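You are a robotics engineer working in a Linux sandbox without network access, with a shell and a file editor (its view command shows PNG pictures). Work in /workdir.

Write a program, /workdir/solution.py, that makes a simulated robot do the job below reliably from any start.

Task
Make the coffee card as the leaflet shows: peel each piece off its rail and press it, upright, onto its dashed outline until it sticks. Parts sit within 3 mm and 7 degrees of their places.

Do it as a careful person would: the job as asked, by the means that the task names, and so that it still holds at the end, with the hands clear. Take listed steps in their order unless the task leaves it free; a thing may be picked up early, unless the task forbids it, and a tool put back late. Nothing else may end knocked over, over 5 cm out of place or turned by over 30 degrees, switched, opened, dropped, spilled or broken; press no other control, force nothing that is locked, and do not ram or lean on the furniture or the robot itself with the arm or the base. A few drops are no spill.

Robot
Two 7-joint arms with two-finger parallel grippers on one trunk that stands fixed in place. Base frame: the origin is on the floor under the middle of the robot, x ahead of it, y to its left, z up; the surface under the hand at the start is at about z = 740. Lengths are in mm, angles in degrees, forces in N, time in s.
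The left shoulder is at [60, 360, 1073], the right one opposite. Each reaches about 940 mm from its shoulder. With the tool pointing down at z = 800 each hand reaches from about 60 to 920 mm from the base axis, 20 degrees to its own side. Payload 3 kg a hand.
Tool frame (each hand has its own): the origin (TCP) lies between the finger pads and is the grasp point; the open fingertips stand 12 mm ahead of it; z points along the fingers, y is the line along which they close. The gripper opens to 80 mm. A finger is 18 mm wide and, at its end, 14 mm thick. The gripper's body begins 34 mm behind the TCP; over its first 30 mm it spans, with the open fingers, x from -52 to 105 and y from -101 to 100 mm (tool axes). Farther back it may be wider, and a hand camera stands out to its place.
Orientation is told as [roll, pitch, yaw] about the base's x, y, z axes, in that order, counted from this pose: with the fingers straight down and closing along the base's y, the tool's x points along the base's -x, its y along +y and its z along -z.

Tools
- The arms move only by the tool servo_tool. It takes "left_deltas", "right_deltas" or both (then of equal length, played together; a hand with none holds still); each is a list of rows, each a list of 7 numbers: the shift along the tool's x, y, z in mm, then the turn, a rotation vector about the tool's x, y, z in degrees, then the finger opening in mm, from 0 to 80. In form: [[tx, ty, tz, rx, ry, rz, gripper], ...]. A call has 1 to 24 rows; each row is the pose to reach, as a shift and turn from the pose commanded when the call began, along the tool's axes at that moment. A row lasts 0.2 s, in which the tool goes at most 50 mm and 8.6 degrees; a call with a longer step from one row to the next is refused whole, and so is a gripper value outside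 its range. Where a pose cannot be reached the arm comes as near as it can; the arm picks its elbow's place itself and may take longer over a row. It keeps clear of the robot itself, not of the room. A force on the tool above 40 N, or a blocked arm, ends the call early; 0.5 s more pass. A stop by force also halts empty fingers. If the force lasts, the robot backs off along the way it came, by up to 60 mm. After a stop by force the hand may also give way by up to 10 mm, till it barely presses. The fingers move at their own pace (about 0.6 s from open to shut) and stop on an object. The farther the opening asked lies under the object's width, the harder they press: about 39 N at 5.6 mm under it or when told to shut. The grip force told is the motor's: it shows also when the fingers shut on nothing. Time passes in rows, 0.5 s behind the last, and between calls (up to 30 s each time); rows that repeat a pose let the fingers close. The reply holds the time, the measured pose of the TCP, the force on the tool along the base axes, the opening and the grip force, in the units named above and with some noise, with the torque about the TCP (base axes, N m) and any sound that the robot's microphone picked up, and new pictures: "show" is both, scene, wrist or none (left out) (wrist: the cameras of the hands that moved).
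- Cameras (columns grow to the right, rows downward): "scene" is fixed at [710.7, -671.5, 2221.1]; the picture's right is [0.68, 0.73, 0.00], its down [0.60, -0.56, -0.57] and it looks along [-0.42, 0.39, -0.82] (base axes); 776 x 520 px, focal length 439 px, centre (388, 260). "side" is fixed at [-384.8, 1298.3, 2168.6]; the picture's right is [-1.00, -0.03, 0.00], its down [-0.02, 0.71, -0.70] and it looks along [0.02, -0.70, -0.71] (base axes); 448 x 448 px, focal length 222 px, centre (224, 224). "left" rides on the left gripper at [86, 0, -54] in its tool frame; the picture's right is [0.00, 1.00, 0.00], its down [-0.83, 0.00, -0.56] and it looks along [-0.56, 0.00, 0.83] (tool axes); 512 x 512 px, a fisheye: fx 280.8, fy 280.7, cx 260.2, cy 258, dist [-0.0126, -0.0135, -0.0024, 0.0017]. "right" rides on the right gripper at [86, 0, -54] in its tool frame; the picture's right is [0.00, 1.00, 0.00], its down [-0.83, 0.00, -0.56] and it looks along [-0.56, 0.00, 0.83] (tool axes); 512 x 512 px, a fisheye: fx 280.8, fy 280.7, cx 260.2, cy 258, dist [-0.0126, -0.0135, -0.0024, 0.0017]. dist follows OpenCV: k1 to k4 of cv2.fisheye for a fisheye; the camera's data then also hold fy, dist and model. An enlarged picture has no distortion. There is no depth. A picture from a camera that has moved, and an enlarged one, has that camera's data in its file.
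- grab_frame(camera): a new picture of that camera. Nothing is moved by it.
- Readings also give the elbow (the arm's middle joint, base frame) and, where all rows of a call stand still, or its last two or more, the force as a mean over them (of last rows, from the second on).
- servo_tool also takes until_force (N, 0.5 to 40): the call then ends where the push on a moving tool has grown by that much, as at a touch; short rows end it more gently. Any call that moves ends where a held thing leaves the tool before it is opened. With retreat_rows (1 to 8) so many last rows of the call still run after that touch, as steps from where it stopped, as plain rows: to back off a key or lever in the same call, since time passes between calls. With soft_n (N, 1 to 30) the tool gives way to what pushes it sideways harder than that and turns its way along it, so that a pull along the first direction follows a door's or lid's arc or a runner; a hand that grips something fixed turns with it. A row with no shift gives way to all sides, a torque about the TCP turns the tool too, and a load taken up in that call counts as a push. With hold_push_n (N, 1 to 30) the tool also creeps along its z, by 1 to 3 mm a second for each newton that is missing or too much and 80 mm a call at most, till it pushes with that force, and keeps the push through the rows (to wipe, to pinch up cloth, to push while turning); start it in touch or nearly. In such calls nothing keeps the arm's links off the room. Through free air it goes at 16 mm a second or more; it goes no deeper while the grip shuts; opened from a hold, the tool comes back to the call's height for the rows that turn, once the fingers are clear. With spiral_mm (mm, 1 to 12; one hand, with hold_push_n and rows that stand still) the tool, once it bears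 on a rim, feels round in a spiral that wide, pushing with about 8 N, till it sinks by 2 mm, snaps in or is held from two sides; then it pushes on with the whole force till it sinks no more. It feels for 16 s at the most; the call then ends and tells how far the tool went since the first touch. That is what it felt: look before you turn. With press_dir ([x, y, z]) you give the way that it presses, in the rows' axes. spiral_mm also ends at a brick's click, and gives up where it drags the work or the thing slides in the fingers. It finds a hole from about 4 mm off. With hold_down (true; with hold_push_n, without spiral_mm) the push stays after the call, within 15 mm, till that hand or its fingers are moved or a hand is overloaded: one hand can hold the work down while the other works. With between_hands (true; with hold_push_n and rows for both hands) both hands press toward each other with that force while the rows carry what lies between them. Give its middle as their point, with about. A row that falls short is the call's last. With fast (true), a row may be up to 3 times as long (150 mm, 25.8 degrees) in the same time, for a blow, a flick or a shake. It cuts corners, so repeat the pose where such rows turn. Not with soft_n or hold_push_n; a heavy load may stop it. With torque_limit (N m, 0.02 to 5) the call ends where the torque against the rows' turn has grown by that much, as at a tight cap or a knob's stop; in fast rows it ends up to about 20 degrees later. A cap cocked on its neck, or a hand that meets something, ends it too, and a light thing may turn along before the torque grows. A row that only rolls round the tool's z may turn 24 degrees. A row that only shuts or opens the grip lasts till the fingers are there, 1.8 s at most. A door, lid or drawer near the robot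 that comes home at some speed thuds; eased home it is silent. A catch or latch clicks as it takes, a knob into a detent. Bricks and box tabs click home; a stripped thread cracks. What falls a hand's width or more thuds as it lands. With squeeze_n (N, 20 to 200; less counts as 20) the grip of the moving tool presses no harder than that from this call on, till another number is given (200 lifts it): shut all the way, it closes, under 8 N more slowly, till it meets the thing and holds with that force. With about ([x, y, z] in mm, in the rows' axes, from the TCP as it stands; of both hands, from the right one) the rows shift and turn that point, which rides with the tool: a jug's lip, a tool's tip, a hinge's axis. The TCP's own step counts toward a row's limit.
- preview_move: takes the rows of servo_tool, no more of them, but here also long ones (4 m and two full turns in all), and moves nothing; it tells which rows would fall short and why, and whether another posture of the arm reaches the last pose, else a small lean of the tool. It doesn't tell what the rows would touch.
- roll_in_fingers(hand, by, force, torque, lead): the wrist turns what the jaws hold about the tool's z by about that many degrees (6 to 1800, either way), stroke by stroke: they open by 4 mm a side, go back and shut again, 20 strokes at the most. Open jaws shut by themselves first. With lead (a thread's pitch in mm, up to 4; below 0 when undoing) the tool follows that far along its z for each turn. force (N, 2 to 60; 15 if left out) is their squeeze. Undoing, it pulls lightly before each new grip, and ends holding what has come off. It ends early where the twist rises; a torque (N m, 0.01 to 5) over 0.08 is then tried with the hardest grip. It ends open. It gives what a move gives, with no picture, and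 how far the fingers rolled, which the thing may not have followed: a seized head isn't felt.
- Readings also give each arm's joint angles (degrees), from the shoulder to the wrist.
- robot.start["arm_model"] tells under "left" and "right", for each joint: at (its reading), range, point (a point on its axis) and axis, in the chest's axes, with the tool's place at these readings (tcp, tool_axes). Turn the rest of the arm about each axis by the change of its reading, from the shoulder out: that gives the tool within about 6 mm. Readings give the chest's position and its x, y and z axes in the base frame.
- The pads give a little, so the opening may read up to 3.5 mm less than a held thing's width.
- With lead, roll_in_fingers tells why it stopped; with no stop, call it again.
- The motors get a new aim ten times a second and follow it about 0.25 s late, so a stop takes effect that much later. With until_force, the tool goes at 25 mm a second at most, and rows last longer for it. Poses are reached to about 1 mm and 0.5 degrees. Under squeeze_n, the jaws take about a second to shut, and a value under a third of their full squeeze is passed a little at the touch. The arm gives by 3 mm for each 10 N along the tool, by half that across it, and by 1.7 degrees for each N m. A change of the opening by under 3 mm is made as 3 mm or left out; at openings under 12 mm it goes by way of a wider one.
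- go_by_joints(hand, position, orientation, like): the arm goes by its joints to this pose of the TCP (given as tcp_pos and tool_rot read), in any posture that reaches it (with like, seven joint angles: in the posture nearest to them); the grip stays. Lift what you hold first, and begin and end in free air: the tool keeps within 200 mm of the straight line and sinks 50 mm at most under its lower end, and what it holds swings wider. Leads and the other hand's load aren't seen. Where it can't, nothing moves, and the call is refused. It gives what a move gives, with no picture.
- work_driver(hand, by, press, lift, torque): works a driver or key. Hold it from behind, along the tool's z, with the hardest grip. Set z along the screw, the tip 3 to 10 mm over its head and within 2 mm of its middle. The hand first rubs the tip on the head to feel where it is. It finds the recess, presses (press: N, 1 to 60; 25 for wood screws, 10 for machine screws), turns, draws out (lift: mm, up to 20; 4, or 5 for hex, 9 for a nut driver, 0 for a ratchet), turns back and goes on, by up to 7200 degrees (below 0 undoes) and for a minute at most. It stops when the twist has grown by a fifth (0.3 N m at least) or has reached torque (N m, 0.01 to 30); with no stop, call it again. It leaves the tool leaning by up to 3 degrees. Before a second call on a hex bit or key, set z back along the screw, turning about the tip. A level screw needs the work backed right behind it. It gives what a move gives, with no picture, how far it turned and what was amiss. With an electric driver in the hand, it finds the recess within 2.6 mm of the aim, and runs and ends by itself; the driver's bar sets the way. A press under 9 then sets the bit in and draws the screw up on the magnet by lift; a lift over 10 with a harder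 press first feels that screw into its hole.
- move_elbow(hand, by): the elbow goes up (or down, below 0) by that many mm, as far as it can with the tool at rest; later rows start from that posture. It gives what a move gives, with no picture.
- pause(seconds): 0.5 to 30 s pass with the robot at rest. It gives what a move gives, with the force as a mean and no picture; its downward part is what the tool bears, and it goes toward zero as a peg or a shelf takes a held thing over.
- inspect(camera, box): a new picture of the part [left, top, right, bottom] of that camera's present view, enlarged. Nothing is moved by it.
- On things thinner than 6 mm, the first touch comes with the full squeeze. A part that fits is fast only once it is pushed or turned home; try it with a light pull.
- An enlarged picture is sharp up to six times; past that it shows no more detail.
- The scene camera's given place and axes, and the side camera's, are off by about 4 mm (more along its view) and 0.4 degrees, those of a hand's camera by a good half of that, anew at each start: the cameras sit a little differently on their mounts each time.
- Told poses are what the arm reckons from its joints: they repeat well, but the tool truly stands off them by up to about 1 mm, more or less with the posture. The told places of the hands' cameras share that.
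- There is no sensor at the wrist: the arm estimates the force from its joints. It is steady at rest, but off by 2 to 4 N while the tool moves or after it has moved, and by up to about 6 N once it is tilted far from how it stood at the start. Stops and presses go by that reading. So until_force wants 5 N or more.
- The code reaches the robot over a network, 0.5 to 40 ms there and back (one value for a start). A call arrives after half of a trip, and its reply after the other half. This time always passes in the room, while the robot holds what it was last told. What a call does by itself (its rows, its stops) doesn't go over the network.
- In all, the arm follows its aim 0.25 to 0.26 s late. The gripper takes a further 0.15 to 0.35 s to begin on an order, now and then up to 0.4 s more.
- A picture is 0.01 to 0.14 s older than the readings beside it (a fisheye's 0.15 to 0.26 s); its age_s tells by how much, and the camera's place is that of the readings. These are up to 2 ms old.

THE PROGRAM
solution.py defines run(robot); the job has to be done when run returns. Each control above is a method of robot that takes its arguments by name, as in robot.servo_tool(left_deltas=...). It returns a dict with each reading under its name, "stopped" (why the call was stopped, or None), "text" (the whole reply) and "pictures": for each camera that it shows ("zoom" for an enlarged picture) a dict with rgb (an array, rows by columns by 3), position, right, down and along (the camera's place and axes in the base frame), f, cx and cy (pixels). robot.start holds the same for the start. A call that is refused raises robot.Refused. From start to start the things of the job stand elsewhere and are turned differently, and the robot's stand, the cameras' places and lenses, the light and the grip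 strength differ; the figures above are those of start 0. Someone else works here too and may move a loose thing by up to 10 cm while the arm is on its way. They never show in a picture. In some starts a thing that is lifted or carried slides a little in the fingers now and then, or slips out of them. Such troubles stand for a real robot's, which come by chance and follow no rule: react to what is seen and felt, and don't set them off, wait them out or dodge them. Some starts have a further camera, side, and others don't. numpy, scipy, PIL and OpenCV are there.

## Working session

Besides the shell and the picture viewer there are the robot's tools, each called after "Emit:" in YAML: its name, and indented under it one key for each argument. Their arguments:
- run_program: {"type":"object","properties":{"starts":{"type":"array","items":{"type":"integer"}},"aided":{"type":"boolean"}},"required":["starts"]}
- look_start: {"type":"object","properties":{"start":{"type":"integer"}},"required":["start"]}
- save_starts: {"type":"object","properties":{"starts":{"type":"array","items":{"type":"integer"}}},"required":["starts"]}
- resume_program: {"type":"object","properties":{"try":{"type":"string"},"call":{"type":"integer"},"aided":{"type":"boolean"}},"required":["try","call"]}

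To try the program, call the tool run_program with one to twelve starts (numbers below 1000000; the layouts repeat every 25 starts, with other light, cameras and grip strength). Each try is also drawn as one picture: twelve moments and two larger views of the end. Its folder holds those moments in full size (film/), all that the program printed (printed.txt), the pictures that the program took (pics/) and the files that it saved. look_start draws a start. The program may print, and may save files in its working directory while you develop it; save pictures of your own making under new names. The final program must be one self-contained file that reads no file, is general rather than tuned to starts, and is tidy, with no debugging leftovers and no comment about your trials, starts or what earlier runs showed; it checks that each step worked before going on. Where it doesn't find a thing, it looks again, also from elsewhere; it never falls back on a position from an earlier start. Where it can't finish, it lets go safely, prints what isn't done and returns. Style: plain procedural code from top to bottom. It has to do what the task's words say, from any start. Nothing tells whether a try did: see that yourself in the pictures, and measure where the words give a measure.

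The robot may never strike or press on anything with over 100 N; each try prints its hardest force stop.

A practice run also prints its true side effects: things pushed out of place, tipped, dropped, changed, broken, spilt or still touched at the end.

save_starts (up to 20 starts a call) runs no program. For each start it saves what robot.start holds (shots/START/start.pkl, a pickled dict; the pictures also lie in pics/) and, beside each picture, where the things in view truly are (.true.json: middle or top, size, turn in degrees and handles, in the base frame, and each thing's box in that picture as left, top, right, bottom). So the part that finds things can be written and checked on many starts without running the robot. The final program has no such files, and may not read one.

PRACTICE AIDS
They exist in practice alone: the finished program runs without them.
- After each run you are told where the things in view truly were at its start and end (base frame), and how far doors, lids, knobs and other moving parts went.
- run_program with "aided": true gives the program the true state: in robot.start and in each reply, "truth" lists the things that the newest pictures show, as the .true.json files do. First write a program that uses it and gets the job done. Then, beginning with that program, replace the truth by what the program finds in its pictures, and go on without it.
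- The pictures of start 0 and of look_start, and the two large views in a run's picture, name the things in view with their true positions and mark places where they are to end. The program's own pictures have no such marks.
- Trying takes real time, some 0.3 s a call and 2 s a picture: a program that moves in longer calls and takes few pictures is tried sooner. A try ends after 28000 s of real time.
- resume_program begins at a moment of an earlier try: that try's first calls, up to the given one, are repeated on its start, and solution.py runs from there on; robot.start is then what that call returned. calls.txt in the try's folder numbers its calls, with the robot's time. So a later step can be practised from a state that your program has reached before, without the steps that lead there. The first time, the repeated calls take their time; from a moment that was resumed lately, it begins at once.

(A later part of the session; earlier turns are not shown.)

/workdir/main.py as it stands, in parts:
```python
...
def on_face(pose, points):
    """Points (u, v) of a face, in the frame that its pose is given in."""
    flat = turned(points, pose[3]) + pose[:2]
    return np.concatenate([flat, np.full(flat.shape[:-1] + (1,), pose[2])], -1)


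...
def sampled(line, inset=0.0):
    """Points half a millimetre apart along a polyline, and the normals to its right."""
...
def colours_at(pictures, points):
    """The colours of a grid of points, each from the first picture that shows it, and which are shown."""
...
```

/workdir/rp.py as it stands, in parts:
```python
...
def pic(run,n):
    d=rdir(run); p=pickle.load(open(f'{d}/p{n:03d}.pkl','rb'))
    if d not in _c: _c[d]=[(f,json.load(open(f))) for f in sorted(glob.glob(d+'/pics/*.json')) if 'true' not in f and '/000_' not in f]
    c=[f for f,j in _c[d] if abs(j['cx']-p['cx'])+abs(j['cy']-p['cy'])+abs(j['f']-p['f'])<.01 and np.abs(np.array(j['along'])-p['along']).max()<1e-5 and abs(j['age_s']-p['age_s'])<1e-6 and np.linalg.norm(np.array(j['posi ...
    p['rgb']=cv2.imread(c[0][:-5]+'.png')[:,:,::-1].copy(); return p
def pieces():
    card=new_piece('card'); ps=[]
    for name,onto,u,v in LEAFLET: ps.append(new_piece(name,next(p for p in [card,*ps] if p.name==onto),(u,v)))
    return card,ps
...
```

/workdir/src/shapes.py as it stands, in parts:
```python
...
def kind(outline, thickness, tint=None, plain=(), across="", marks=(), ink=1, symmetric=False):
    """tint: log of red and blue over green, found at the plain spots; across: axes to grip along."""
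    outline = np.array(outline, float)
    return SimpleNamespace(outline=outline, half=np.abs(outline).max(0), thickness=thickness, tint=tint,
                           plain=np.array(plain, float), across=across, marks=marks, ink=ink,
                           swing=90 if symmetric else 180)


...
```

```bash
cd /workdir && ls runs/066_start26 | grep -v pkl; cat errs.py; cat runs/066_start26/printed.txt; cat runs/066_start27/sum.txt; cat runs/066_start31/sum.txt
```

```text
calls.txt
film
film.png
log.txt
pics
printed.txt
solution.py
sum.txt
import sys,glob,re,numpy as np
np.set_printoptions(suppress=True,precision=2,linewidth=170)
rows={}
for a in sys.argv[1:]:
  for f in glob.glob(f'runs/{a}*/log.txt'):
    for l in open(f):
        if ' ERR ' in l:
            w=l.split(); n=w[2].split('_')[-1] if 'cup' in w[2] else w[2]; n+=' lean' if float(w[5])>0 else ''
            rows.setdefault(n,[]).append([float(w[i]) for i in (7,8,10,11,13,14,16,17,19,21)])
print('arm x y, held x y, parent x y, total x y, turn, dz')
for n,r in sorted(rows.items()):
    r=np.array(r); print(n.ljust(12),str(len(r)).rjust(3),'mean',r.mean(0),'\n'+' '*17+'sd  ',r.std(0),'max %.1f'%np.hypot(r[:,6],r[:,7]).max())
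board [  1. -35.] slips 0:1.5 1:0.1 2:0.2 3:0.1 4:0.0 5:1.6 6:0.0 7:1.7 8:0.1 9:0.1 10:0.0 11:0.0 12:0.0
S HELD? S
S 
white panel l/0/0 0.2,-0.3,0.0 P 0.2,-0.3,-0.0 
tan panel l/0/0 -0.2,-0.3,0.0 P -0.3,-0.2,0.0 
yellow cup r/180/0 PICKFAIL S 
yellow cup r/180/0 PICKFAIL S 
yellow cup r/180/0 PICKFAIL S 
yellow cup r/180/0 PICKFAIL S 
yellow cup r/180/0 PICKFAIL S 
yellow cup r/180/0 PICKFAIL S 
yellow cup r/180/0 PICKFAIL S 
yellow cup r/180/0 PICKFAIL S 0.2,0.1,0.1 -0.3,0.1,0.1 S 0.1,0.2,0.1 -0.5,-0.0,0.0
S 
white panel l/0/0 PICKFAIL S 
white panel l/0/0 PICKFAIL S 
white panel l/0/0 PICKFAIL S 
white panel l/0/0 PICKFAIL S 
white panel l/0/0 PICKFAIL S 
white panel l/0/0 PICKFAIL S 
white panel l/0/0 PICKFAIL S 
white panel l/0/0 PICKFAIL S
```

```bash
cd /workdir && grep -n "colour rejected" runs/*/log.txt | awk -F: '{print $1}' | sort | uniq -c; grep -n -B3 -A3 "colour rejected" runs/066_start27/log.txt | head -40; sed -n 1,80p runs/066_start31/log.txt | cut -c1-220
```

```text
      8 runs/066_start27/log.txt
301- 313.8          r 15 [593.8, -110.9, 783.8, 90.0] err [-1.1, 0.2, -0.1, -0.0] F [0.8, 0.1, 0.3] gap 34.3 0.0  
302- 313.8   pick_up ...
303- 313.8     fit yellow cup pic 18 [0.91] [594.31, -109.75, 761.99, -89.94] dz 2.99 guess [594.89, -111.1, 759.0, -89.98] t 0.2
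304: 313.8     colour rejected yellow cup
305- 313.8   pick_up => None mat 751.0 PICKFAIL
306- 315.0          r 2 [593.9, -111.0, 783.9, 90.0] err [-1.0, 0.1, 0.0, -0.0] F [0.9, 0.1, 0.3] gap 34.3 0.1  
307- 316.1          r 3 [593.8, -111.0, 783.9, 90.0] err [-0.8, 0.0, -0.1, -0.0] F [0.8, 0.0, 0.3] gap 34.3 0.0  
--
322- 340.5          r 15 [596.2, -107.8, 784.3, 89.9] err [-0.5, -0.5, 0.3, -0.1] F [1.9, 1.2, 0.2] gap 34.3 0.1  
323- 340.5   pick_up ...
324- 340.5     fit yellow cup pic 26 [0.91] [594.29, -109.66, 762.16, -89.99] dz 3.16 guess [596.66, -107.34, 759.0, -90.0] t 0.2
325: 340.5     colour rejected yellow cup
326- 340.5   pick_up => None mat 751.0 PICKFAIL
327- 341.6          r 2 [596.2, -107.8, 784.3, 89.9] err [-0.5, -0.5, 0.3, -0.1] F [1.7, 1.2, 0.6] gap 34.3 0.0  
328- 342.8          r 3 [596.2, -107.7, 784.3, 89.9] err [-0.3, -0.3, 0.3, -0.1] F [1.9, 1.1, 0.5] gap 34.3 0.0  
--
343- 367.1          r 15 [596.7, -107.1, 783.8, 90.4] err [0.5, 0.0, -0.2, 0.3] F [0.3, 0.7, 0.7] gap 34.3 0.1  
344- 367.1   pick_up ...
345- 367.1     fit yellow cup pic 34 [0.91] [594.47, -109.41, 761.86, -89.96] dz 2.86 guess [596.29, -107.14, 759.0, -89.86] t 0.3
346: 367.1     colour rejected yellow cup
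347- 367.1   pick_up => None mat 751.0 PICKFAIL
348- 368.3          r 2 [596.7, -107.1, 783.8, 90.4] err [0.5, 0.0, -0.2, 0.3] F [0.1, 0.4, 0.8] gap 34.3 0.1  
349- 369.4          r 3 [596.7, -107.1, 783.8, 90.4] err [0.3, 0.0, -0.2, 0.3] F [0.3, 0.7, 0.8] gap 34.3 0.0  
--
364- 393.4          r 15 [596.5, -107.2, 783.7, 89.8] err [0.3, 0.1, -0.3, -0.2] F [-0.2, 0.1, 0.4] gap 34.3 0.0  
365- 393.4   pick_up ...
366- 393.4     fit yellow cup pic 42 [0.91] [594.54, -109.42, 762.11, -89.96] dz 3.11 guess [596.18, -107.35, 759.0, -89.99] t 0.2
367: 393.4     colour rejected yellow cup
368- 393.4   pick_up => None mat 751.0 PICKFAIL
369- 394.6          r 2 [596.5, -107.3, 783.7, 89.8] err [0.3, 0.0, -0.3, -0.2] F [0.1, -0.1, 0.5] gap 34.3 0.1  
370- 395.7          r 3 [596.5, -107.3, 783.7, 89.8] err [0.2, 0.0, -0.3, -0.2] F [0.1, 0.0, 0.5] gap 34.3 0.1  
--
385- 419.7          r 15 [596.5, -107.1, 784.0, 90.0] err [0.3, 0.1, 0.0, 0.0] F [0.3, -0.1, 0.2] gap 34.3 0.0  
386- 419.7   pick_up ...
387- 419.7     fit yellow cup pic 50 [0.91] [594.26, -109.56, 762.05, -89.97] dz 3.05 guess [596.18, -107.12, 759.0, -90.0] t 0.2
388: 419.7     colour rejected yellow cup
389- 419.7   pick_up => None mat 751.0 PICKFAIL
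390- 420.9          r 2 [596.5, -107.1, 784.1, 90.0] err [0.3, 0.1, 0.1, 0.0] F [0.4, -0.2, 0.1] gap 34.3 0.1  
391- 422.0          r 3 [596.5, -107.1, 784.1, 90.0] err [0.2, 0.1, 0.1, 0.0] F [0.1, -0.2, 0.2] gap 34.3 0.0  
--
   0.0   calibrate ...
   0.0   calibrate => True [0.93] [1.33, -0.61, -6.35]
   0.0   calibrate ...
   0.0   calibrate => True [0.93] [0.24, -2.03, 1.62]
   0.0   survey ...
   2.5          r 7 [459.4, -480.4, 1001.1, 0.1] err [-0.7, -0.5, 0.1, 0.1] F [0.2, 0.6, -1.3] gap 80.0 0.1  
   5.0          l 10 [662.9, -36.0, 1061.0, 0.1] err [-0.1, -0.1, 0.0, 0.1] F [-1.0, 0.0, 0.9] gap 80.0 0.0  
   6.9          l 6 [659.4, 55.4, 1060.7, 0.1] err [-0.4, -0.5, -0.3, 0.1] F [-1.1, 0.4, 0.1] gap 80.0 0.0  
   6.9     fit card pic 8 [0.83, 0.6] [679.89, 59.14, 752.31, -90.0] dz 0.31 guess [679.23, 57.41, 752.0, -90.0] t 1.4
   6.9     fit oval pic 8 [0.91, 0.74, 0.6, 0.59, 0.54, 0.44, 0.38] [771.46, 330.37, 758.5, -89.87] dz -3.5 guess [679.23, 57.41, 762.0, -90.0] t 2.3
   6.9     fit red cup pic 8 [0.84, 0.83, 0.82, 0.48, 0.47, 0.47, 0.42] [595.0, -109.9, 763.35, -89.99] dz 1.35 guess [679.23, 57.41, 762.0, -90.0] t 2.1
   6.9     fit teal cup pic 8 [0.84, 0.83, 0.82, 0.48, 0.47, 0.47, 0.42] [595.0, -109.9, 763.35, -89.99] dz 1.35 guess [679.23, 57.41, 762.0, -90.0] t 2.3
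   6.9     fit yellow cup pic 8 [0.84, 0.83, 0.82, 0.48, 0.47, 0.47, 0.42] [595.0, -109.9, 763.35, -89.99] dz 1.35 guess [679.23, 57.41, 762.0, -90.0] t 2.4
   6.9     fit steam pic 8 [0.95, 0.95, 0.94, 0.48, 0.47, 0.43, 0.34, 0.32, 0.32] [679.1, -219.58, 765.5, -90.72] dz 3.5 guess [679.23, 57.41, 762.0, -90.0] t 2.1
   6.9     fit white panel pic 8 [0.89, 0.52, 0.5, 0.45, 0.43, 0.38, 0.35] [585.63, 283.84, 759.93, -90.05] dz -1.07 guess [679.23, 57.41, 761.0, -90.0] t 3.9
   6.9     fit heart pic 8 [0.85, 0.84, 0.83, 0.66, 0.63, 0.63, 0.58, 0.45, 0.29] [758.71, -164.06, 765.5, -89.94] dz 3.5 guess [679.23, 57.41, 762.0, -90.0] t 2.0
   6.9     fit banner pic 8 [0.93, 0.93, 0.7, 0.7, 0.67, 0.64, 0.53] [769.75, 238.47, 761.98, -90.0] dz -0.02 guess [679.23, 57.41, 762.0, -90.0] t 2.4
   6.9     fit tan panel pic 8 [0.86, 0.59, 0.56, 0.51, 0.49, 0.47, 0.4] [680.68, 284.24, 758.89, -90.0] dz -2.11 guess [679.23, 57.41, 761.0, -90.0] t 3.4
   6.9   survey => True S [679.23, 57.41, 751.0, -90.0] {'oval': 1, 'red cup': 1, 'teal cup': 1, 'yellow cup': 1, 'steam': 3, 'white panel': 1, 'heart': 3, 'banner': 1, 'tan panel': 1}
   6.9   choose ...
   6.9   choose => 
white panel l/0/0
  35.6          l 15 [585.7, 283.0, 784.4, -90.2] err [0.1, -0.2, 0.4, -0.1] F [-1.3, -0.6, 0.0] gap 61.9 0.0  
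  35.6   pick_up ...
  35.6     fit white panel pic 9 [0.91] [585.96, 285.35, 761.16, -90.07] dz 3.16 guess [585.6, 283.16, 758.0, -90.05] t 2.4
  38.9          l 2 [586.6, 284.9, 771.5, -90.1] err [0.7, -0.3, 0.5, -0.0] F [-1.5, 0.6, 1.0] gap 61.9 0.1  
  39.8          l 2 [586.3, 285.4, 763.1, -90.1] err [0.2, 0.2, 0.1, -0.0] F [-1.4, -1.4, 0.6] gap 61.9 0.1  
  43.1          l 16 [586.9, 284.6, 750.7, -90.1] err [0.7, -0.6, 5.7, -0.0] F [-1.3, 0.1, 1.3] gap 61.9 0.0 stopped in row 14 (left hand): TOUCH 
  44.1          l 2 [585.9, 286.1, 757.9, -90.1] err [-0.1, 1.2, -0.3, -0.0] F [-0.6, -1.4, 0.2] gap 61.9 0.1  
  45.2          l 2 [586.0, 285.3, 758.2, -90.1] err [0.0, 0.4, 0.0, -0.0] F [-0.8, -0.6, -0.1] gap 58.0 0.0  
  50.9          l 2 [586.0, 285.3, 758.2, -90.1] err [0.0, 0.4, 0.0, -0.0] F [0.9, -0.6, 0.1] gap 55.7 3.9  
  50.9   pick_up => None mat 750.7 PICKFAIL
  52.0          l 2 [586.0, 285.3, 758.2, -90.1] err [0.0, 0.4, 0.0, -0.0] F [0.9, -0.8, 0.0] gap 61.8 0.0  
  53.7          l 6 [585.9, 284.7, 784.2, -90.1] err [-0.0, -0.5, 0.5, -0.0] F [-0.8, 0.6, 1.5] gap 61.8 0.0  
  53.7   survey ...
  57.2          l 15 [658.8, 57.7, 1060.2, -0.2] err [-0.4, 0.3, -0.5, -0.2] F [0.2, -0.1, 0.7] gap 61.8 0.0  
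  57.2     fit card pic 16 [0.81, 0.59] [680.51, 59.27, 752.05, -90.03] dz 0.35 guess [679.36, 58.21, 751.7, -90.0] t 1.2
  57.2     fit oval pic 16 [0.91, 0.74, 0.6, 0.59, 0.54, 0.43, 0.43] [772.46, 330.54, 758.2, -90.04] dz -3.5 guess [679.36, 58.21, 761.7, -90.0] t 2.1
  57.2     fit red cup pic 16 [0.83, 0.83, 0.81, 0.48, 0.47, 0.46, 0.41] [595.33, -109.9, 762.85, -90.0] dz 1.15 guess [679.36, 58.21, 761.7, -90.0] t 2.0
  57.2     fit teal cup pic 16 [0.83, 0.83, 0.81, 0.48, 0.47, 0.46, 0.41] [595.33, -109.9, 762.85, -90.0] dz 1.15 guess [679.36, 58.21, 761.7, -90.0] t 2.0
  57.2     fit yellow cup pic 16 [0.83, 0.83, 0.81, 0.48, 0.47, 0.46, 0.41] [595.33, -109.9, 762.85, -90.0] dz 1.15 guess [679.36, 58.21, 761.7, -90.0] t 2.1
  57.2     fit steam pic 16 [0.95, 0.95, 0.95, 0.49, 0.47, 0.44, 0.36, 0.36, 0.33] [679.32, -219.69, 765.2, -90.55] dz 3.5 guess [679.36, 58.21, 761.7, -90.0] t 2.2
  57.2     fit white panel pic 16 [0.89, 0.51, 0.5, 0.48, 0.46, 0.43, 0.39] [586.5, 284.13, 759.65, -90.06] dz -1.05 guess [679.36, 58.21, 760.7, -90.0] t 3.9
  57.2     fit heart pic 16 [0.84, 0.84, 0.84, 0.68, 0.63, 0.62, 0.49, 0.45, 0.29] [759.07, -219.11, 765.2, -90.54] dz 3.5 guess [679.36, 58.21, 761.7, -90.0] t 2.0
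  57.2     fit banner pic 16 [0.91, 0.91, 0.7, 0.7, 0.64, 0.63, 0.54] [768.89, 237.08, 764.91, -90.27] dz 3.21 guess [679.36, 58.21, 761.7, -90.0] t 2.3
  57.2     fit tan panel pic 16 [0.85, 0.59, 0.55, 0.51, 0.5, 0.46, 0.38] [681.38, 284.41, 758.9, -90.01] dz -1.8 guess [679.36, 58.21, 760.7, -90.0] t 3.5
  57.2   survey => True S [679.36, 58.21, 750.7, -90.0] {'oval': 1, 'red cup': 1, 'teal cup': 1, 'yellow cup': 1, 'steam': 3, 'white panel': 1, 'heart': 3, 'banner': 1, 'tan panel': 1}
  57.2   choose ...
  57.2   choose => 
white panel l/0/0
  84.7          l 15 [586.6, 283.7, 783.6, -90.0] err [0.1, 0.2, -0.1, 0.1] F [-0.2, -0.6, -0.2] gap 61.8 0.1  
  84.7   pick_up ...
  84.7     fit white panel pic 17 [0.92] [586.86, 285.44, 760.79, -90.16] dz 3.09 guess [586.47, 283.48, 757.7, -90.06] t 2.4
  88.1          l 2 [586.8, 285.5, 770.9, -90.0] err [-0.1, 0.1, 0.2, 0.2] F [-1.1, 0.4, 1.5] gap 61.8 0.1  
  89.0          l 2 [587.2, 285.8, 763.3, -90.0] err [0.3, 0.4, 0.6, 0.2] F [-0.9, -0.1, 0.6] gap 61.8 0.1  
  92.3          l 16 [587.8, 285.2, 750.7, -90.1] err [0.9, -0.3, 6.0, 0.1] F [-1.2, -0.8, -0.5] gap 61.8 0.1 stopped in row 14 (left hand): TOUCH 
  93.2          l 2 [586.5, 285.8, 758.0, -90.0] err [-0.4, 0.4, -0.2, 0.2] F [-1.3, -1.0, 0.5] gap 61.8 0.0  
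  94.1          l 2 [587.3, 285.1, 758.0, -90.0] err [0.4, -0.3, -0.2, 0.2] F [-0.6, -0.6, 0.2] gap 57.8 0.0  
  95.0          l 2 [587.3, 285.1, 758.0, -90.0] err [0.4, -0.3, -0.2, 0.2] F [-0.3, -0.5, 0.2] gap 55.7 3.9  
  95.0   pick_up => None mat 750.7 PICKFAIL
  96.3          l 2 [587.3, 285.1, 758.0, -90.0] err [0.4, -0.3, -0.2, 0.2] F [-0.3, -0.6, 0.3] gap 61.8 0.0  
  98.0          l 6 [586.8, 284.8, 784.0, -90.0] err [0.0, -0.7, 0.3, 0.2] F [-1.2, -0.4, 1.6] gap 61.8 0.1  
  98.0   survey ...
 101.5          l 15 [659.0, 58.3, 1060.7, -0.0] err [-0.4, 0.1, 0.0, -0.0] F [-1.1, 0.7, 0.0] gap 61.8 0.1  
 101.5     fit card pic 24 [0.81, 0.58] [680.88, 58.99, 751.94, -90.02] dz 0.24 guess [679.73, 57.23, 751.7, -90.0] t 1.1
 101.5     fit oval pic 24 [0.91, 0.74, 0.58, 0.54, 0.53, 0.39, 0.38] [772.83, 330.66, 758.2, -89.96] dz -3.5 guess [679.73, 57.23, 761.7, -90.0] t 2.3
 101.5     fit red cup pic 24 [0.84, 0.83, 0.82, 0.49, 0.46, 0.46, 0.36] [595.48, -109.85, 763.36, -90.0] dz 1.66 guess [679.73, 57.23, 761.7, -90.0] t 2.1
 101.5     fit teal cup pic 24 [0.84, 0.83, 0.82, 0.49, 0.46, 0.46, 0.36] [595.48, -109.85, 763.36, -90.0] dz 1.66 guess [679.73, 57.23, 761.7, -90.0] t 2.2
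 101.5     fit yellow cup pic 24 [0.84, 0.83, 0.82, 0.49, 0.46, 0.46, 0.36] [595.48, -109.85, 763.36, -90.0] dz 1.66 guess [679.73, 57.23, 761.7, -90.0] t 2.3
 101.5     fit steam pic 24 [0.95, 0.95, 0.95, 0.48, 0.47, 0.42, 0.34, 0.33, 0.31] [679.5, -219.92, 765.2, -90.59] dz 3.5 guess [679.73, 57.23, 761.7, -90.0] t 2.1
 101.5     fit white panel pic 24 [0.89, 0.52, 0.5, 0.46, 0.44, 0.4, 0.38] [587.9, 283.98, 759.89, -90.12] dz -0.81 guess [679.73, 57.23, 760.7, -90.0] t 3.7
 101.5     fit heart pic 24 [0.85, 0.84, 0.83, 0.67, 0.63, 0.6, 0.46, 0.43, 0.28] [759.32, -219.3, 765.2, -90.32] dz 3.5 guess [679.73, 57.23, 761.7, -90.0] t 2.1
 101.5     fit banner pic 24 [0.92, 0.7, 0.69, 0.66, 0.62, 0.62, 0.61] [769.9, 237.67, 763.85, -90.24] dz 2.15 guess [679.73, 57.23, 761.7, -90.0] t 2.4
 101.5     fit tan panel pic 24 [0.86, 0.59, 0.56, 0.51, 0.47, 0.41, 0.4] [681.57, 284.24, 759.15, -90.0] dz -1.55 guess [679.73, 57.23, 760.7, -90.0] t 3.5
 101.5   survey => True S [679.73, 57.23, 750.7, -90.0] {'oval': 1, 'red cup': 1, 'teal cup': 1, 'yellow cup': 1, 'steam': 3, 'white panel': 1, 'heart': 3, 'banner': 1, 'tan panel': 1}
 101.5   choose ...
 101.5   choose => 
white panel l/0/0
 129.6          l 15 [587.7, 283.1, 783.9, -90.3] err [-0.2, -0.4, 0.2, -0.2] F [-0.5, -0.3, 0.7] gap 61.8 0.1  
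 129.6   pick_up ...
```

```bash
cd /workdir && sed -n 1,30p runs/066_start31/calls.txt | cut -c1-250; for s in 25 26 27 28 29 30 31 32; do echo == $s; grep -m2 -B2 -A0 -E "gap 5[45]\.[0-9] " runs/066_start$s/log.txt | head -4 | cut -c1-160; done
```

```text
1 0.1 s grab_frame
2 0.3 s grab_frame
3 2.5 s servo_tool
4 5.0 s servo_tool
5 5.0 s grab_frame
6 6.9 s servo_tool
7 6.9 s grab_frame
8 7.1 s inspect
9 7.1 s inspect
10 7.2 s inspect
11 7.2 s inspect
12 7.2 s inspect
13 7.2 s inspect
14 35.6 s servo_tool
15 35.6 s inspect
16 38.9 s servo_tool
17 39.8 s servo_tool
18 43.1 s servo_tool
19 44.1 s servo_tool
20 45.2 s servo_tool
21 50.9 s servo_tool
22 52.0 s servo_tool
23 53.7 s servo_tool
24 57.2 s servo_tool
25 57.2 s grab_frame
26 57.4 s inspect
27 57.4 s inspect
28 57.4 s inspect
29 57.4 s inspect
30 57.4 s inspect
== 25
  42.2          l 2 [585.9, 285.5, 758.2, -89.8] err [-0.1, -0.5, -0.4, 0.0] F [-1.3, 0.8, 0.0] gap 62.0 0.2  
  43.1          l 2 [585.9, 285.5, 758.2, -89.7] err [-0.1, -0.5, -0.4, 0.1] F [-1.5, 0.7, 0.0] gap 58.0 0.4  
  44.7          l 2 [585.8, 285.9, 758.4, -89.8] err [-0.2, -0.1, -0.2, 0.0] F [-1.1, 0.4, 0.4] gap 55.2 17.6  
  46.0          l 4 [585.7, 285.5, 763.5, -89.8] err [-0.3, -0.4, 0.4, 0.0] F [-0.7, 0.6, 0.0] gap 55.2 16.9  
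== 26
  46.9          l 2 [585.7, 384.4, 758.3, -89.8] err [0.4, 0.2, -0.2, 0.3] F [0.9, -0.5, 1.0] gap 61.9 0.1  
  48.0          l 2 [585.8, 384.4, 758.3, -90.1] err [0.5, 0.2, -0.2, -0.0] F [1.2, -0.5, 0.0] gap 58.0 0.1  
  49.5          l 2 [585.6, 384.5, 758.2, -90.1] err [0.3, 0.3, -0.3, -0.0] F [0.7, 1.2, 0.8] gap 55.2 18.0  
  50.9          l 4 [585.5, 384.1, 763.0, -90.1] err [0.1, -0.1, 0.0, -0.0] F [2.8, 0.0, 1.2] gap 55.2 18.4  
== 27
  42.0          l 2 [585.8, 284.5, 758.4, -89.8] err [0.6, -0.1, -0.1, 0.1] F [-0.2, -0.8, -1.3] gap 62.0 0.1  
  43.1          l 2 [585.5, 284.3, 758.3, -89.8] err [0.3, -0.3, -0.2, 0.1] F [1.2, 0.1, -0.1] gap 58.0 0.0  
  44.0          l 2 [585.3, 284.4, 758.2, -89.8] err [0.1, -0.2, -0.3, 0.1] F [0.8, 0.0, 0.3] gap 55.1 18.0  
  45.3          l 4 [585.0, 284.3, 762.3, -89.8] err [-0.3, -0.3, -0.7, 0.1] F [0.2, 0.7, -1.8] gap 55.1 18.0  
== 28
  44.9          l 2 [634.8, 235.8, 758.2, -90.3] err [0.1, -0.2, 0.1, -0.1] F [-0.8, 1.3, -0.6] gap 62.1 0.0  
  45.8          l 2 [634.8, 235.8, 758.1, -90.3] err [0.1, -0.2, 0.0, -0.1] F [-0.8, 1.2, -0.6] gap 57.9 0.0  
  47.3          l 2 [634.8, 235.8, 758.1, -90.3] err [0.1, -0.2, 0.0, -0.1] F [-0.8, 1.2, -0.5] gap 55.2 18.0  
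  48.4          l 3 [634.5, 236.2, 762.4, -90.3] err [-0.3, 0.2, -0.2, -0.1] F [-1.1, 1.8, -1.2] gap 55.2 18.2  
== 29
  43.9          l 2 [636.2, 285.2, 758.3, -90.4] err [0.2, 0.1, -0.1, -0.1] F [1.4, -0.1, -1.9] gap 61.9 0.1  
  45.3          l 2 [636.0, 285.1, 758.2, -90.4] err [0.0, -0.0, -0.2, -0.1] F [0.7, -0.1, -1.9] gap 58.1 0.2  
  46.8          l 2 [636.1, 285.1, 758.4, -90.4] err [0.1, -0.0, 0.0, -0.1] F [1.4, 0.3, -1.8] gap 55.1 17.9  
  48.1          l 4 [635.3, 285.1, 762.0, -90.4] err [-0.7, -0.0, -0.9, -0.1] F [0.7, 0.1, -1.0] gap 55.1 17.9  
== 30
  44.4          l 2 [584.3, 283.8, 757.9, -90.1] err [-0.5, -0.2, -0.3, -0.2] F [-0.3, 1.8, -1.2] gap 62.1 0.0  
  45.8          l 2 [584.3, 283.8, 758.0, -90.1] err [-0.5, -0.2, -0.2, -0.2] F [-0.4, 1.8, -1.1] gap 58.0 0.0  
  46.8          l 2 [584.4, 283.8, 757.9, -90.1] err [-0.4, -0.2, -0.3, -0.2] F [-0.4, 1.9, -1.1] gap 55.1 18.5  
  48.1          l 4 [584.4, 284.0, 762.7, -90.1] err [-0.3, 0.0, 0.0, -0.2] F [-0.1, 2.7, -1.3] gap 55.1 18.1  
== 31
  44.1          l 2 [585.9, 286.1, 757.9, -90.1] err [-0.1, 1.2, -0.3, -0.0] F [-0.6, -1.4, 0.2] gap 61.9 0.1  
  45.2          l 2 [586.0, 285.3, 758.2, -90.1] err [0.0, 0.4, 0.0, -0.0] F [-0.8, -0.6, -0.1] gap 58.0 0.0  
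  50.9          l 2 [586.0, 285.3, 758.2, -90.1] err [0.0, 0.4, 0.0, -0.0] F [0.9, -0.6, 0.1] gap 55.7 3.9  
--
== 32
  44.2          l 2 [635.1, 385.9, 758.1, -89.8] err [0.5, -0.2, -0.5, -0.0] F [0.4, -0.5, -0.1] gap 61.9 0.1  
  45.1          l 2 [635.1, 385.9, 758.1, -89.8] err [0.5, -0.2, -0.5, -0.0] F [0.5, -0.5, 0.1] gap 58.0 0.1  
  46.5          l 2 [635.0, 385.9, 758.1, -89.8] err [0.4, -0.2, -0.5, -0.0] F [0.4, -0.5, 0.0] gap 55.1 17.8  
  47.8          l 4 [635.0, 385.8, 762.8, -89.8] err [0.3, -0.3, -0.3, -0.0] F [0.2, -0.6, -0.2] gap 55.1 18.0  
```

```bash
cd /workdir && cat > solution.py <<'E'
def run(robot):
    def g(o, n=2, **k):
        r = robot.servo_tool(left_deltas=[[0,0,0,0,0,0,o]]*n, **k)
        print(o, n, k, r['clock'], r['left_finger_gap'], r['left_grip_force'], r['stopped']); return r
    print(robot.start['text'])
    print(g(54)['text'])
    g(54); g(54, 8); g(53); g(51); g(50); g(47); g(58); g(54); g(58); g(53); g(58); g(52); g(58); g(54.5); g(58); g(55); g(62); g(54); g(62)
E
```

```text
(no output)
```

Emit:
resume_program:
  try: "066_start31"
  call: 20

```text
start 31: the program ran to its end; ended at 89 s after 20 calls; force stops 0; side effects: none; picture: runs/067_start31/film.png
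truly, at the start (base frame, mm): tan ribbed panel middle [680.0, 285.0, 760.0], turned -90.0 degrees; white lower panel middle [585.0, 285.0, 760.0], turned -90.0 degrees; red cup cutout middle [595.0, -165.0, 761.0], turned -90.0 degrees; steam cutout middle [680.0, -166.0, 761.0], turned -90.0 degrees; small heart cutout middle [760.0, -165.0, 761.0], turned -90.0 degrees; teal cup cutout middle [595.0, -220.0, 761.0], turned -90.0 degrees; steam cutout middle [680.0, -221.0, 761.0], turned -90.0 degrees; small heart cutout middle [760.0, -220.0, 761.0], turned -90.0 degrees; yellow cup cutout middle [595.0, -110.0, 761.0], turned -90.0 degrees; steam cutout middle [680.0, -111.0, 761.0], turned -90.0 degrees; small heart cutout middle [760.0, -110.0, 761.0], turned -90.0 degrees; oval coffee label middle [770.0, 330.0, 761.0], turned -90.0 degrees; pink greeting banner middle [770.0, 240.0, 761.0], turned -90.0 degrees; large brown card middle [680.0, 60.0, 751.0], turned -90.0 degrees; green project board middle [680.0, 60.0, 749.0], turned -90.0 degrees; coffee card leaflet middle [961.0, 103.0, 873.0], turned -91.0 degrees
truly, at the end (base frame, mm): tan ribbed panel middle [681.0, 285.0, 760.0], turned -90.0 degrees; white lower panel middle [586.0, 285.0, 760.0], turned -90.0 degrees; red cup cutout middle [595.0, -165.0, 761.0], turned -90.0 degrees; steam cutout middle [680.0, -166.0, 761.0], turned -90.0 degrees; small heart cutout middle [760.0, -165.0, 761.0], turned -90.0 degrees; teal cup cutout middle [595.0, -220.0, 761.0], turned -90.0 degrees; steam cutout middle [680.0, -221.0, 761.0], turned -90.0 degrees; small heart cutout middle [760.0, -220.0, 761.0], turned -90.0 degrees; yellow cup cutout middle [595.0, -110.0, 761.0], turned -90.0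 degrees; steam cutout middle [680.0, -111.0, 761.0], turned -90.0 degrees; small heart cutout middle [760.0, -110.0, 761.0], turned -90.0 degrees; oval coffee label middle [771.0, 330.0, 761.0], turned -90.0 degrees; pink greeting banner middle [771.0, 240.0, 761.0], turned -90.0 degrees; green project board middle [680.0, 60.0, 749.0], turned -90.0 degrees; large brown card middle [681.0, 60.0, 751.0], turned -90.0 degrees; coffee card leaflet middle [961.0, 103.0, 873.0], turned -91.0 degrees
clock: 45.2
left_tcp_pos: [585.7, 285.4, 770.5]
left_tool_rot: [0.0, -0.2, -90.1]
left_ft_force: [-0.8, -0.6, -0.1]
left_mean force: [-0.77, -0.86, 0.11]
left_torque: [0.17, -0.03, 0.02]
left_finger_gap: 58.0
left_grip_force: 0.0
left_joint angles: [-5.4, 30.5, 11.5, 128.9, -15.4, 21.8, -71.2]
left_elbow: [291.0, 365.1, 1303.8]
right_tcp_pos: [459.8, -480.0, 1013.3]
right_tool_rot: [-0.1, 0.1, 0.1]
right_ft_force: [-0.6, -1.3, -0.3]
right_mean force: [-0.61, -1.27, -0.32]
right_torque: [0.17, -0.05, -0.02]
right_finger_gap: 80.0
right_grip_force: 0.0
right_joint angles: [-5.7, -18.5, -11.0, 147.3, -4.6, 51.0, -13.3]
right_elbow: [35.0, -372.9, 1397.9]
left joints allow a turn about the tool's z of: [170.0, -240.0]
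chest position: [-0.1, 0.1, 1073.1]
chest axes: [[1.0, 0.0, 0.0], [0.0, 1.0, 0.0], [0.0, 0.0, 1.0]]
54 2 {} 50.9 55.7 3.2 None
clock: 50.9
left_tcp_pos: [585.7, 285.4, 770.5]
left_tool_rot: [0.0, -0.2, -90.1]
left_ft_force: [0.9, -0.6, 0.1]
left_mean force: [0.69, -0.58, -0.07]
left_torque: [0.14, 0.11, 0.0]
left_finger_gap: 55.7
left_grip_force: 3.2
left_joint angles: [-5.4, 30.5, 11.5, 128.9, -15.4, 21.8, -71.2]
left_elbow: [291.0, 365.1, 1303.8]
right_tcp_pos: [459.8, -480.0, 1013.3]
right_tool_rot: [-0.1, 0.1, 0.1]
right_ft_force: [-0.6, -1.3, -0.4]
right_mean force: [-0.59, -1.27, -0.33]
right_torque: [0.17, -0.04, -0.02]
right_finger_gap: 80.0
right_grip_force: 0.1
right_joint angles: [-5.7, -18.5, -11.0, 147.3, -4.6, 51.0, -13.3]
right_elbow: [35.0, -372.9, 1397.9]
left joints allow a turn about the tool's z of: [170.0, -240.0]
chest position: [-0.1, 0.1, 1073.1]
chest axes: [[1.0, 0.0, 0.0], [0.0, 1.0, 0.0], [0.0, 0.0, 1.0]]
54 2 {} 51.8 55.7 3.4 None
54 8 {} 53.9 55.7 3.8 None
53 2 {} 59.6 55.7 4.0 None
51 2 {} 60.7 55.1 19.5 None
50 2 {} 61.6 55.1 19.9 None
47 2 {} 62.5 55.1 19.7 None
58 2 {} 63.9 58.1 0.0 None
54 2 {} 65.0 55.7 3.6 None
58 2 {} 66.5 58.7 0.1 None
53 2 {} 72.2 55.7 5.6 None
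58 2 {} 73.6 58.5 0.0 None
52 2 {} 75.3 54.9 20.3 None
58 2 {} 76.7 58.0 0.1 None
54.5 2 {} 78.1 55.7 3.8 None
58 2 {} 79.5 58.7 0.1 None
55 2 {} 80.4 55.1 20.0 None
62 2 {} 81.7 61.9 0.0 None
54 2 {} 87.4 55.7 3.5 None
62 2 {} 88.7 61.8 0.0 None
```

```bash
cd /workdir && cat > grips.py <<'E'
import sys,glob,re,numpy as np
for f in sorted(sum([glob.glob(f'runs/{a}*/log.txt') for a in sys.argv[1:]],[])):
    L=open(f).read().split('\n'); out=[]
    for i,l in enumerate(L):
        if 'pick_up => [' in l:
            m=re.search(r'gap (\S+) (\S+)',L[i-3]); out.append('%s/%.0f'%(m[1],float(m[2])))
    if len(out)>5: print(f[5:16],' '.join(out))
E
python3 grips.py 01 02 03 063 066 | cut -c1-200
```

```text
018_start0/ 55.1/17 55.1/18 26.8/18 27.0/17 27.0/17 15.0/18 24.9/17 13.5/38
019_start3/ 55.1/17 55.1/18 55.1/18 55.1/18 55.1/18 55.1/18 26.9/18 26.9/18 26.9/18 26.9/18 15.0/18 24.8/17 13.6/18 13.6/28 13.3/27 11.2/18 11.2/16 10.9/17 11.2/18
019_start4/ 55.1/18 55.1/17 55.1/18 55.1/17 26.8/17 26.8/18 26.8/17 15.1/19 24.8/18 13.3/31 13.1/31 13.3/31 11.2/19 11.2/18 11.0/20 11.2/18 11.2/19 11.2/19
019_start7/ 55.1/19 55.1/18 55.1/18 26.7/18 26.7/18 26.7/18 26.7/18 26.7/18 15.2/19 24.8/18 13.5/32 13.5/16 13.2/32 13.2/32 13.2/32 12.2/19 10.9/19 11.9/19 11.9/18 11.2/20
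020_start0/ 55.1/17 55.1/18 55.1/18 55.1/18 55.1/18 27.0/18 26.8/17 26.8/17 15.0/18 24.9/17 13.1/37 13.5/39 13.5/37 11.0/18 11.0/18 11.0/17
020_start1/ 55.0/19 55.0/18 55.0/18 55.0/18 55.0/18 55.0/19 55.0/18 55.0/17
020_start12 55.0/19 55.0/18 55.0/19 55.0/19 55.0/19 26.9/18 26.9/19 26.9/18 26.9/18 15.1/18 25.0/19 13.4/28 13.4/28 13.7/17 11.1/19 11.1/16 11.1/17
020_start23 55.0/19 55.0/19 26.9/18 26.9/18 26.9/18 15.1/18 25.0/18 13.2/39 13.0/39 13.2/40 11.1/19 11.1/19 11.1/19
021_start1/ 55.0/18 55.0/18 26.8/19 26.8/18 26.8/19 26.8/18 26.8/18 15.2/17 24.9/18 13.6/25 13.4/24 13.6/24 11.0/16 11.0/16 11.0/19 11.0/19 11.0/19
021_start14 55.1/17 55.1/18 26.9/18 26.9/18 26.9/17 15.0/20 24.8/18 13.3/29 13.6/29 13.3/29 10.9/20 10.9/20 10.9/20
021_start2/ 55.1/18 55.1/18 26.9/17 26.9/18 26.8/18 15.1/18 24.9/17 13.1/37 13.3/37 13.4/38 11.1/18 11.1/18 11.1/18
021_start24 55.0/17 55.0/17 27.0/17 26.8/21 26.8/21 15.0/17 25.0/17 13.2/42 13.2/42 13.5/41 11.0/17 11.0/20 11.0/17
021_start5/ 55.2/16 55.2/16 26.9/17 26.9/17 26.9/17 15.1/17 24.9/16 13.4/42 13.3/41 13.3/41 11.1/17 11.1/18 11.1/21
021_start7/ 55.1/18 55.1/18 26.7/18 26.7/18 26.7/18 15.2/19 24.8/18 13.2/31 13.5/32 13.5/32 12.2/18 11.2/18 11.9/18
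028_start10 55.1/18 55.1/18 26.6/18 26.6/18 26.6/18 15.2/18 24.8/18 13.3/24 13.3/24 13.3/25 11.1/18 11.1/19 11.1/19
028_start6/ 55.0/17 55.0/18 26.8/18 26.8/17 26.8/17 15.2/17 24.9/18 13.2/38 13.4/38 13.2/38 11.0/18 11.0/18 11.0/18
028_start8/ 55.1/18 55.1/18 26.6/18 26.6/19 26.6/18 15.2/18 24.8/18 13.7/29 13.3/30 13.3/30 11.1/18 11.1/18 11.1/18
028_start9/ 55.1/18 55.1/18 26.9/18 26.9/18 26.9/18 15.1/18 24.8/18 13.4/39 12.9/38 13.3/38 11.1/18 11.1/19 11.1/18
029_start11 55.1/18 55.1/18 26.8/18 26.8/18 26.8/17 15.1/18 24.8/19 13.5/31 13.5/31 13.5/31 11.2/18 11.2/19 11.2/18
029_start13 55.2/19 55.2/19 26.9/19 26.9/18 26.9/18 15.1/18 24.9/19 13.4/24 13.4/23 13.4/24 11.2/18 11.2/18 11.2/18
029_start6/ 55.0/18 55.0/18 26.8/17 26.8/18 26.8/17 15.2/18 24.9/17 13.2/37 13.4/37 13.2/38 11.0/18 11.0/18 11.0/18
029_start8/ 55.1/18 55.1/18 26.6/18 27.0/18 26.6/19 15.2/18 24.8/19 13.3/30 13.7/31 13.3/30 11.1/18 11.1/18 11.1/18
031_start6/ 55.0/17 26.8/17 26.8/17 26.8/17 24.9/17 11.0/18 11.0/18 11.0/18
035_start6/ 55.0/17 26.8/18 26.8/17 26.8/18 24.9/18 11.0/18 11.0/17 11.0/18
063_start19 55.1/17 55.1/17 26.7/17 26.7/17 27.0/17 15.1/18 24.8/18 13.5/37 13.5/16 13.5/37 11.1/17 11.1/18 11.1/17
063_start20 55.1/18 55.1/18 55.1/18 26.8/18 26.8/18 26.8/18 15.1/17 25.0/18 13.4/26 13.4/25 13.4/26 11.2/15 11.1/17 11.1/17
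063_start21 55.2/18 55.2/18 26.8/18 26.8/18 26.8/18 15.2/18 24.8/18 13.6/18 13.2/36 13.2/36 11.2/18 11.2/18 11.2/17
063_start22 55.2/18 55.2/18 26.9/17 26.9/18 26.9/17 15.2/17 24.8/18 13.1/37 13.1/38 13.1/38 11.0/18 11.0/18 11.0/18
066_start25 55.2/18 55.2/17 26.8/18 26.8/17 26.8/17 15.2/17 24.8/18 13.6/28 13.2/29 13.4/29 11.0/19 11.0/17 11.0/20
066_start26 55.2/18 55.2/18 26.9/19 26.9/18 26.9/17 15.1/17 24.9/18 13.4/30 13.4/30 13.4/30 11.2/18 10.9/20 11.2/18
066_start28 55.2/18 55.2/17 26.7/17 26.7/17 26.7/18 15.0/18 24.9/17 13.2/38 13.5/17 13.2/38 11.1/18 11.1/18 11.1/18
066_start29 55.1/18 55.1/17 26.9/17 26.9/18 26.9/17 15.0/17 24.8/18 13.3/34 13.6/17 13.3/34 11.2/17 11.2/17 11.2/18
066_start30 55.1/18 55.1/19 26.7/18 26.7/18 26.7/19 15.1/19 24.9/18 13.3/25 13.6/24 13.6/24 11.0/19 11.0/19 11.0/19
066_start32 55.1/18 55.1/18 26.8/18 26.8/18 26.8/18 15.1/17 25.0/18 13.5/25 13.5/26 13.5/25 12.2/19 12.0/20 12.0/20
```

```bash
cd /workdir && cat > t40.py <<'E'
from rp import *
import sys
card,ps=pieces()
def vals(pictures,piece,pose):
    around = sampled(piece.kind.outline, -2.0)[0]
    shades=[]
    for points in (piece.kind.plain, around):
        colours, shown = colours_at(pictures, on_face(pose, points)[None])
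        shades.append(np.log(colours[shown] + 20))
    face=np.median(shades[0],0)
    return np.exp(face)-20, face[[0,2]]-face[1], np.linalg.norm(face[[0,2]]-face[1]-piece.kind.tint), np.percentile(np.linalg.norm(shades[1]-face,axis=1),70), np.exp(np.median(shades[1],0))-20
if __name__=='__main__':
    for n,pose in ((18,[594.31,-109.75,761.99,-89.94]),(26,[594.29,-109.66,762.16,-89.99])):
        p=pic('066_start27',n); print(vals([p],ps[2],np.array(pose)), ps[2].kind.tint)
    cv2.imwrite('my/a.png',p['rgb'][:,:,::-1])
E
python3 t40.py
```

```text
(array([253.55, 198.94,  28.66], dtype=float32), array([ 0.22, -1.5 ], dtype=float32), np.float64(0.4465338260795793), np.float32(2.0359576), array([75.61, 97.2 , 58.2 ], dtype=float32)) (0.27, -1.06)
(array([253.72, 194.75,  27.44], dtype=float32), array([ 0.24, -1.51], dtype=float32), np.float64(0.45087509867150594), np.float32(2.069591), array([70.54, 93.1 , 54.96], dtype=float32)) (0.27, -1.06)
```

View /workdir/my/a.png

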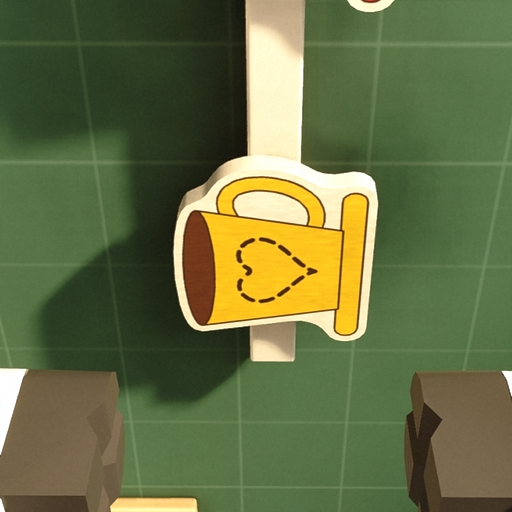

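```bash
cd /workdir && cat > t41.py <<'E'
from t40 import *
import re,os,pickle
P={p.name:p for p in ps}
out=[]; seen=set()
for f in sorted(glob.glob('runs/0*/log.txt'),reverse=True):
    run=f.split('/')[1]; st=run.split('start')[1]
    if int(run[:3])<19 or st in seen or not os.path.exists(f'runs/{run}/p040.pkl'): continue
    seen.add(st)
    L=open(f).read().split('\n')
    for i,l in enumerate(L):
        m=re.search(r'fit (.+) pic (\d+) \[([\d.]+)\] \[(.+?)\]',l)
        if not m or m[1]=='card' or float(m[3])<.6: continue
        kind='pick' if 'pick_up ...' in L[i-1] else 'check' if 'check_place => True' in L[i+1] else None
        if not kind: continue
        try: p=pic(run,int(m[2])); v=vals([p],P[m[1]],np.array(eval(m[4])))
        except Exception as e: continue
        out.append((run,m[1],kind,v))
pickle.dump(out,open('my/tints.pkl','wb'))
print(len(seen),len(out))
for n in P:
    for k in ('pick','check'):
        r=[o[3] for o in out if o[1]==n and o[2]==k]; t=np.array([x[1] for x in r])
        print(n.ljust(12),k.ljust(5),len(r),'model',P[n].kind.tint,'mean',t.mean(0),'min',t.min(0),'max',t.max(0),'maxdist %.2f'%max(x[2] for x in r),'min standout %.2f'%min(x[3] for x in r))
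E
python3 t41.py 2>&1 | tail -30
```

```text
33 1427
white panel  pick  32 model (0.05, -0.06) mean [ 0.05 -0.07] min [-0.02 -0.14] max [0.11 0.  ] maxdist 0.09 min standout 1.93
white panel  check 78 model (0.05, -0.06) mean [ 0.06 -0.07] min [-0.02 -0.14] max [ 0.1  -0.01] maxdist 0.09 min standout 2.04
tan panel    pick  26 model (0.17, -0.27) mean [ 0.18 -0.29] min [ 0.1  -0.42] max [ 0.24 -0.2 ] maxdist 0.16 min standout 1.51
tan panel    check 79 model (0.17, -0.27) mean [ 0.18 -0.29] min [ 0.09 -0.45] max [ 0.26 -0.19] maxdist 0.20 min standout 1.54
yellow cup   pick  31 model (0.27, -1.06) mean [ 0.24 -1.33] min [ 0.17 -1.51] max [ 0.38 -1.19] maxdist 0.45 min standout 1.33
yellow cup   check 74 model (0.27, -1.06) mean [ 0.24 -1.25] min [ 0.1  -1.41] max [ 0.39 -0.99] maxdist 0.37 min standout 1.16
teal cup     pick  24 model (-0.79, -0.12) mean [-0.92 -0.1 ] min [-1.02 -0.26] max [-0.65 -0.02] maxdist 0.24 min standout 0.97
teal cup     check 81 model (-0.79, -0.12) mean [-0.9 -0.1] min [-1.03 -0.26] max [-0.72 -0.01] maxdist 0.26 min standout 1.23
red cup      pick  23 model (1.07, -0.12) mean [ 1.13 -0.12] min [ 1.05 -0.22] max [ 1.18 -0.03] maxdist 0.13 min standout 1.16
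red cup      check 74 model (1.07, -0.12) mean [ 1.1  -0.12] min [ 0.99 -0.24] max [ 1.19 -0.04] maxdist 0.13 min standout 1.58
banner       pick  24 model (0.43, 0.03) mean [0.46 0.05] min [ 0.4  -0.03] max [0.53 0.12] maxdist 0.12 min standout 1.77
banner       check 90 model (0.43, 0.03) mean [0.46 0.06] min [ 0.39 -0.02] max [0.51 0.13] maxdist 0.11 min standout 0.48
oval         pick  23 model (0.4, -0.3) mean [ 0.47 -0.28] min [ 0.38 -0.38] max [ 0.55 -0.19] maxdist 0.17 min standout 0.73
oval         check 90 model (0.4, -0.3) mean [ 0.46 -0.26] min [ 0.34 -0.38] max [ 0.56 -0.16] maxdist 0.17 min standout 2.01
steam        pick  69 model (0.07, -0.11) mean [ 0.08 -0.15] min [ 0.01 -0.28] max [ 0.22 -0.07] maxdist 0.23 min standout 1.53
steam        check 248 model (0.07, -0.11) mean [ 0.08 -0.14] min [ 0.   -0.29] max [ 0.22 -0.05] maxdist 0.23 min standout 0.73
heart        pick  117 model (0.1, -0.07) mean [ 0.12 -0.08] min [ 0.05 -0.21] max [0.24 0.  ] maxdist 0.20 min standout 1.40
heart        check 244 model (0.1, -0.07) mean [ 0.1  -0.07] min [-0.   -0.22] max [0.25 0.01] maxdist 0.20 min standout 1.33
```

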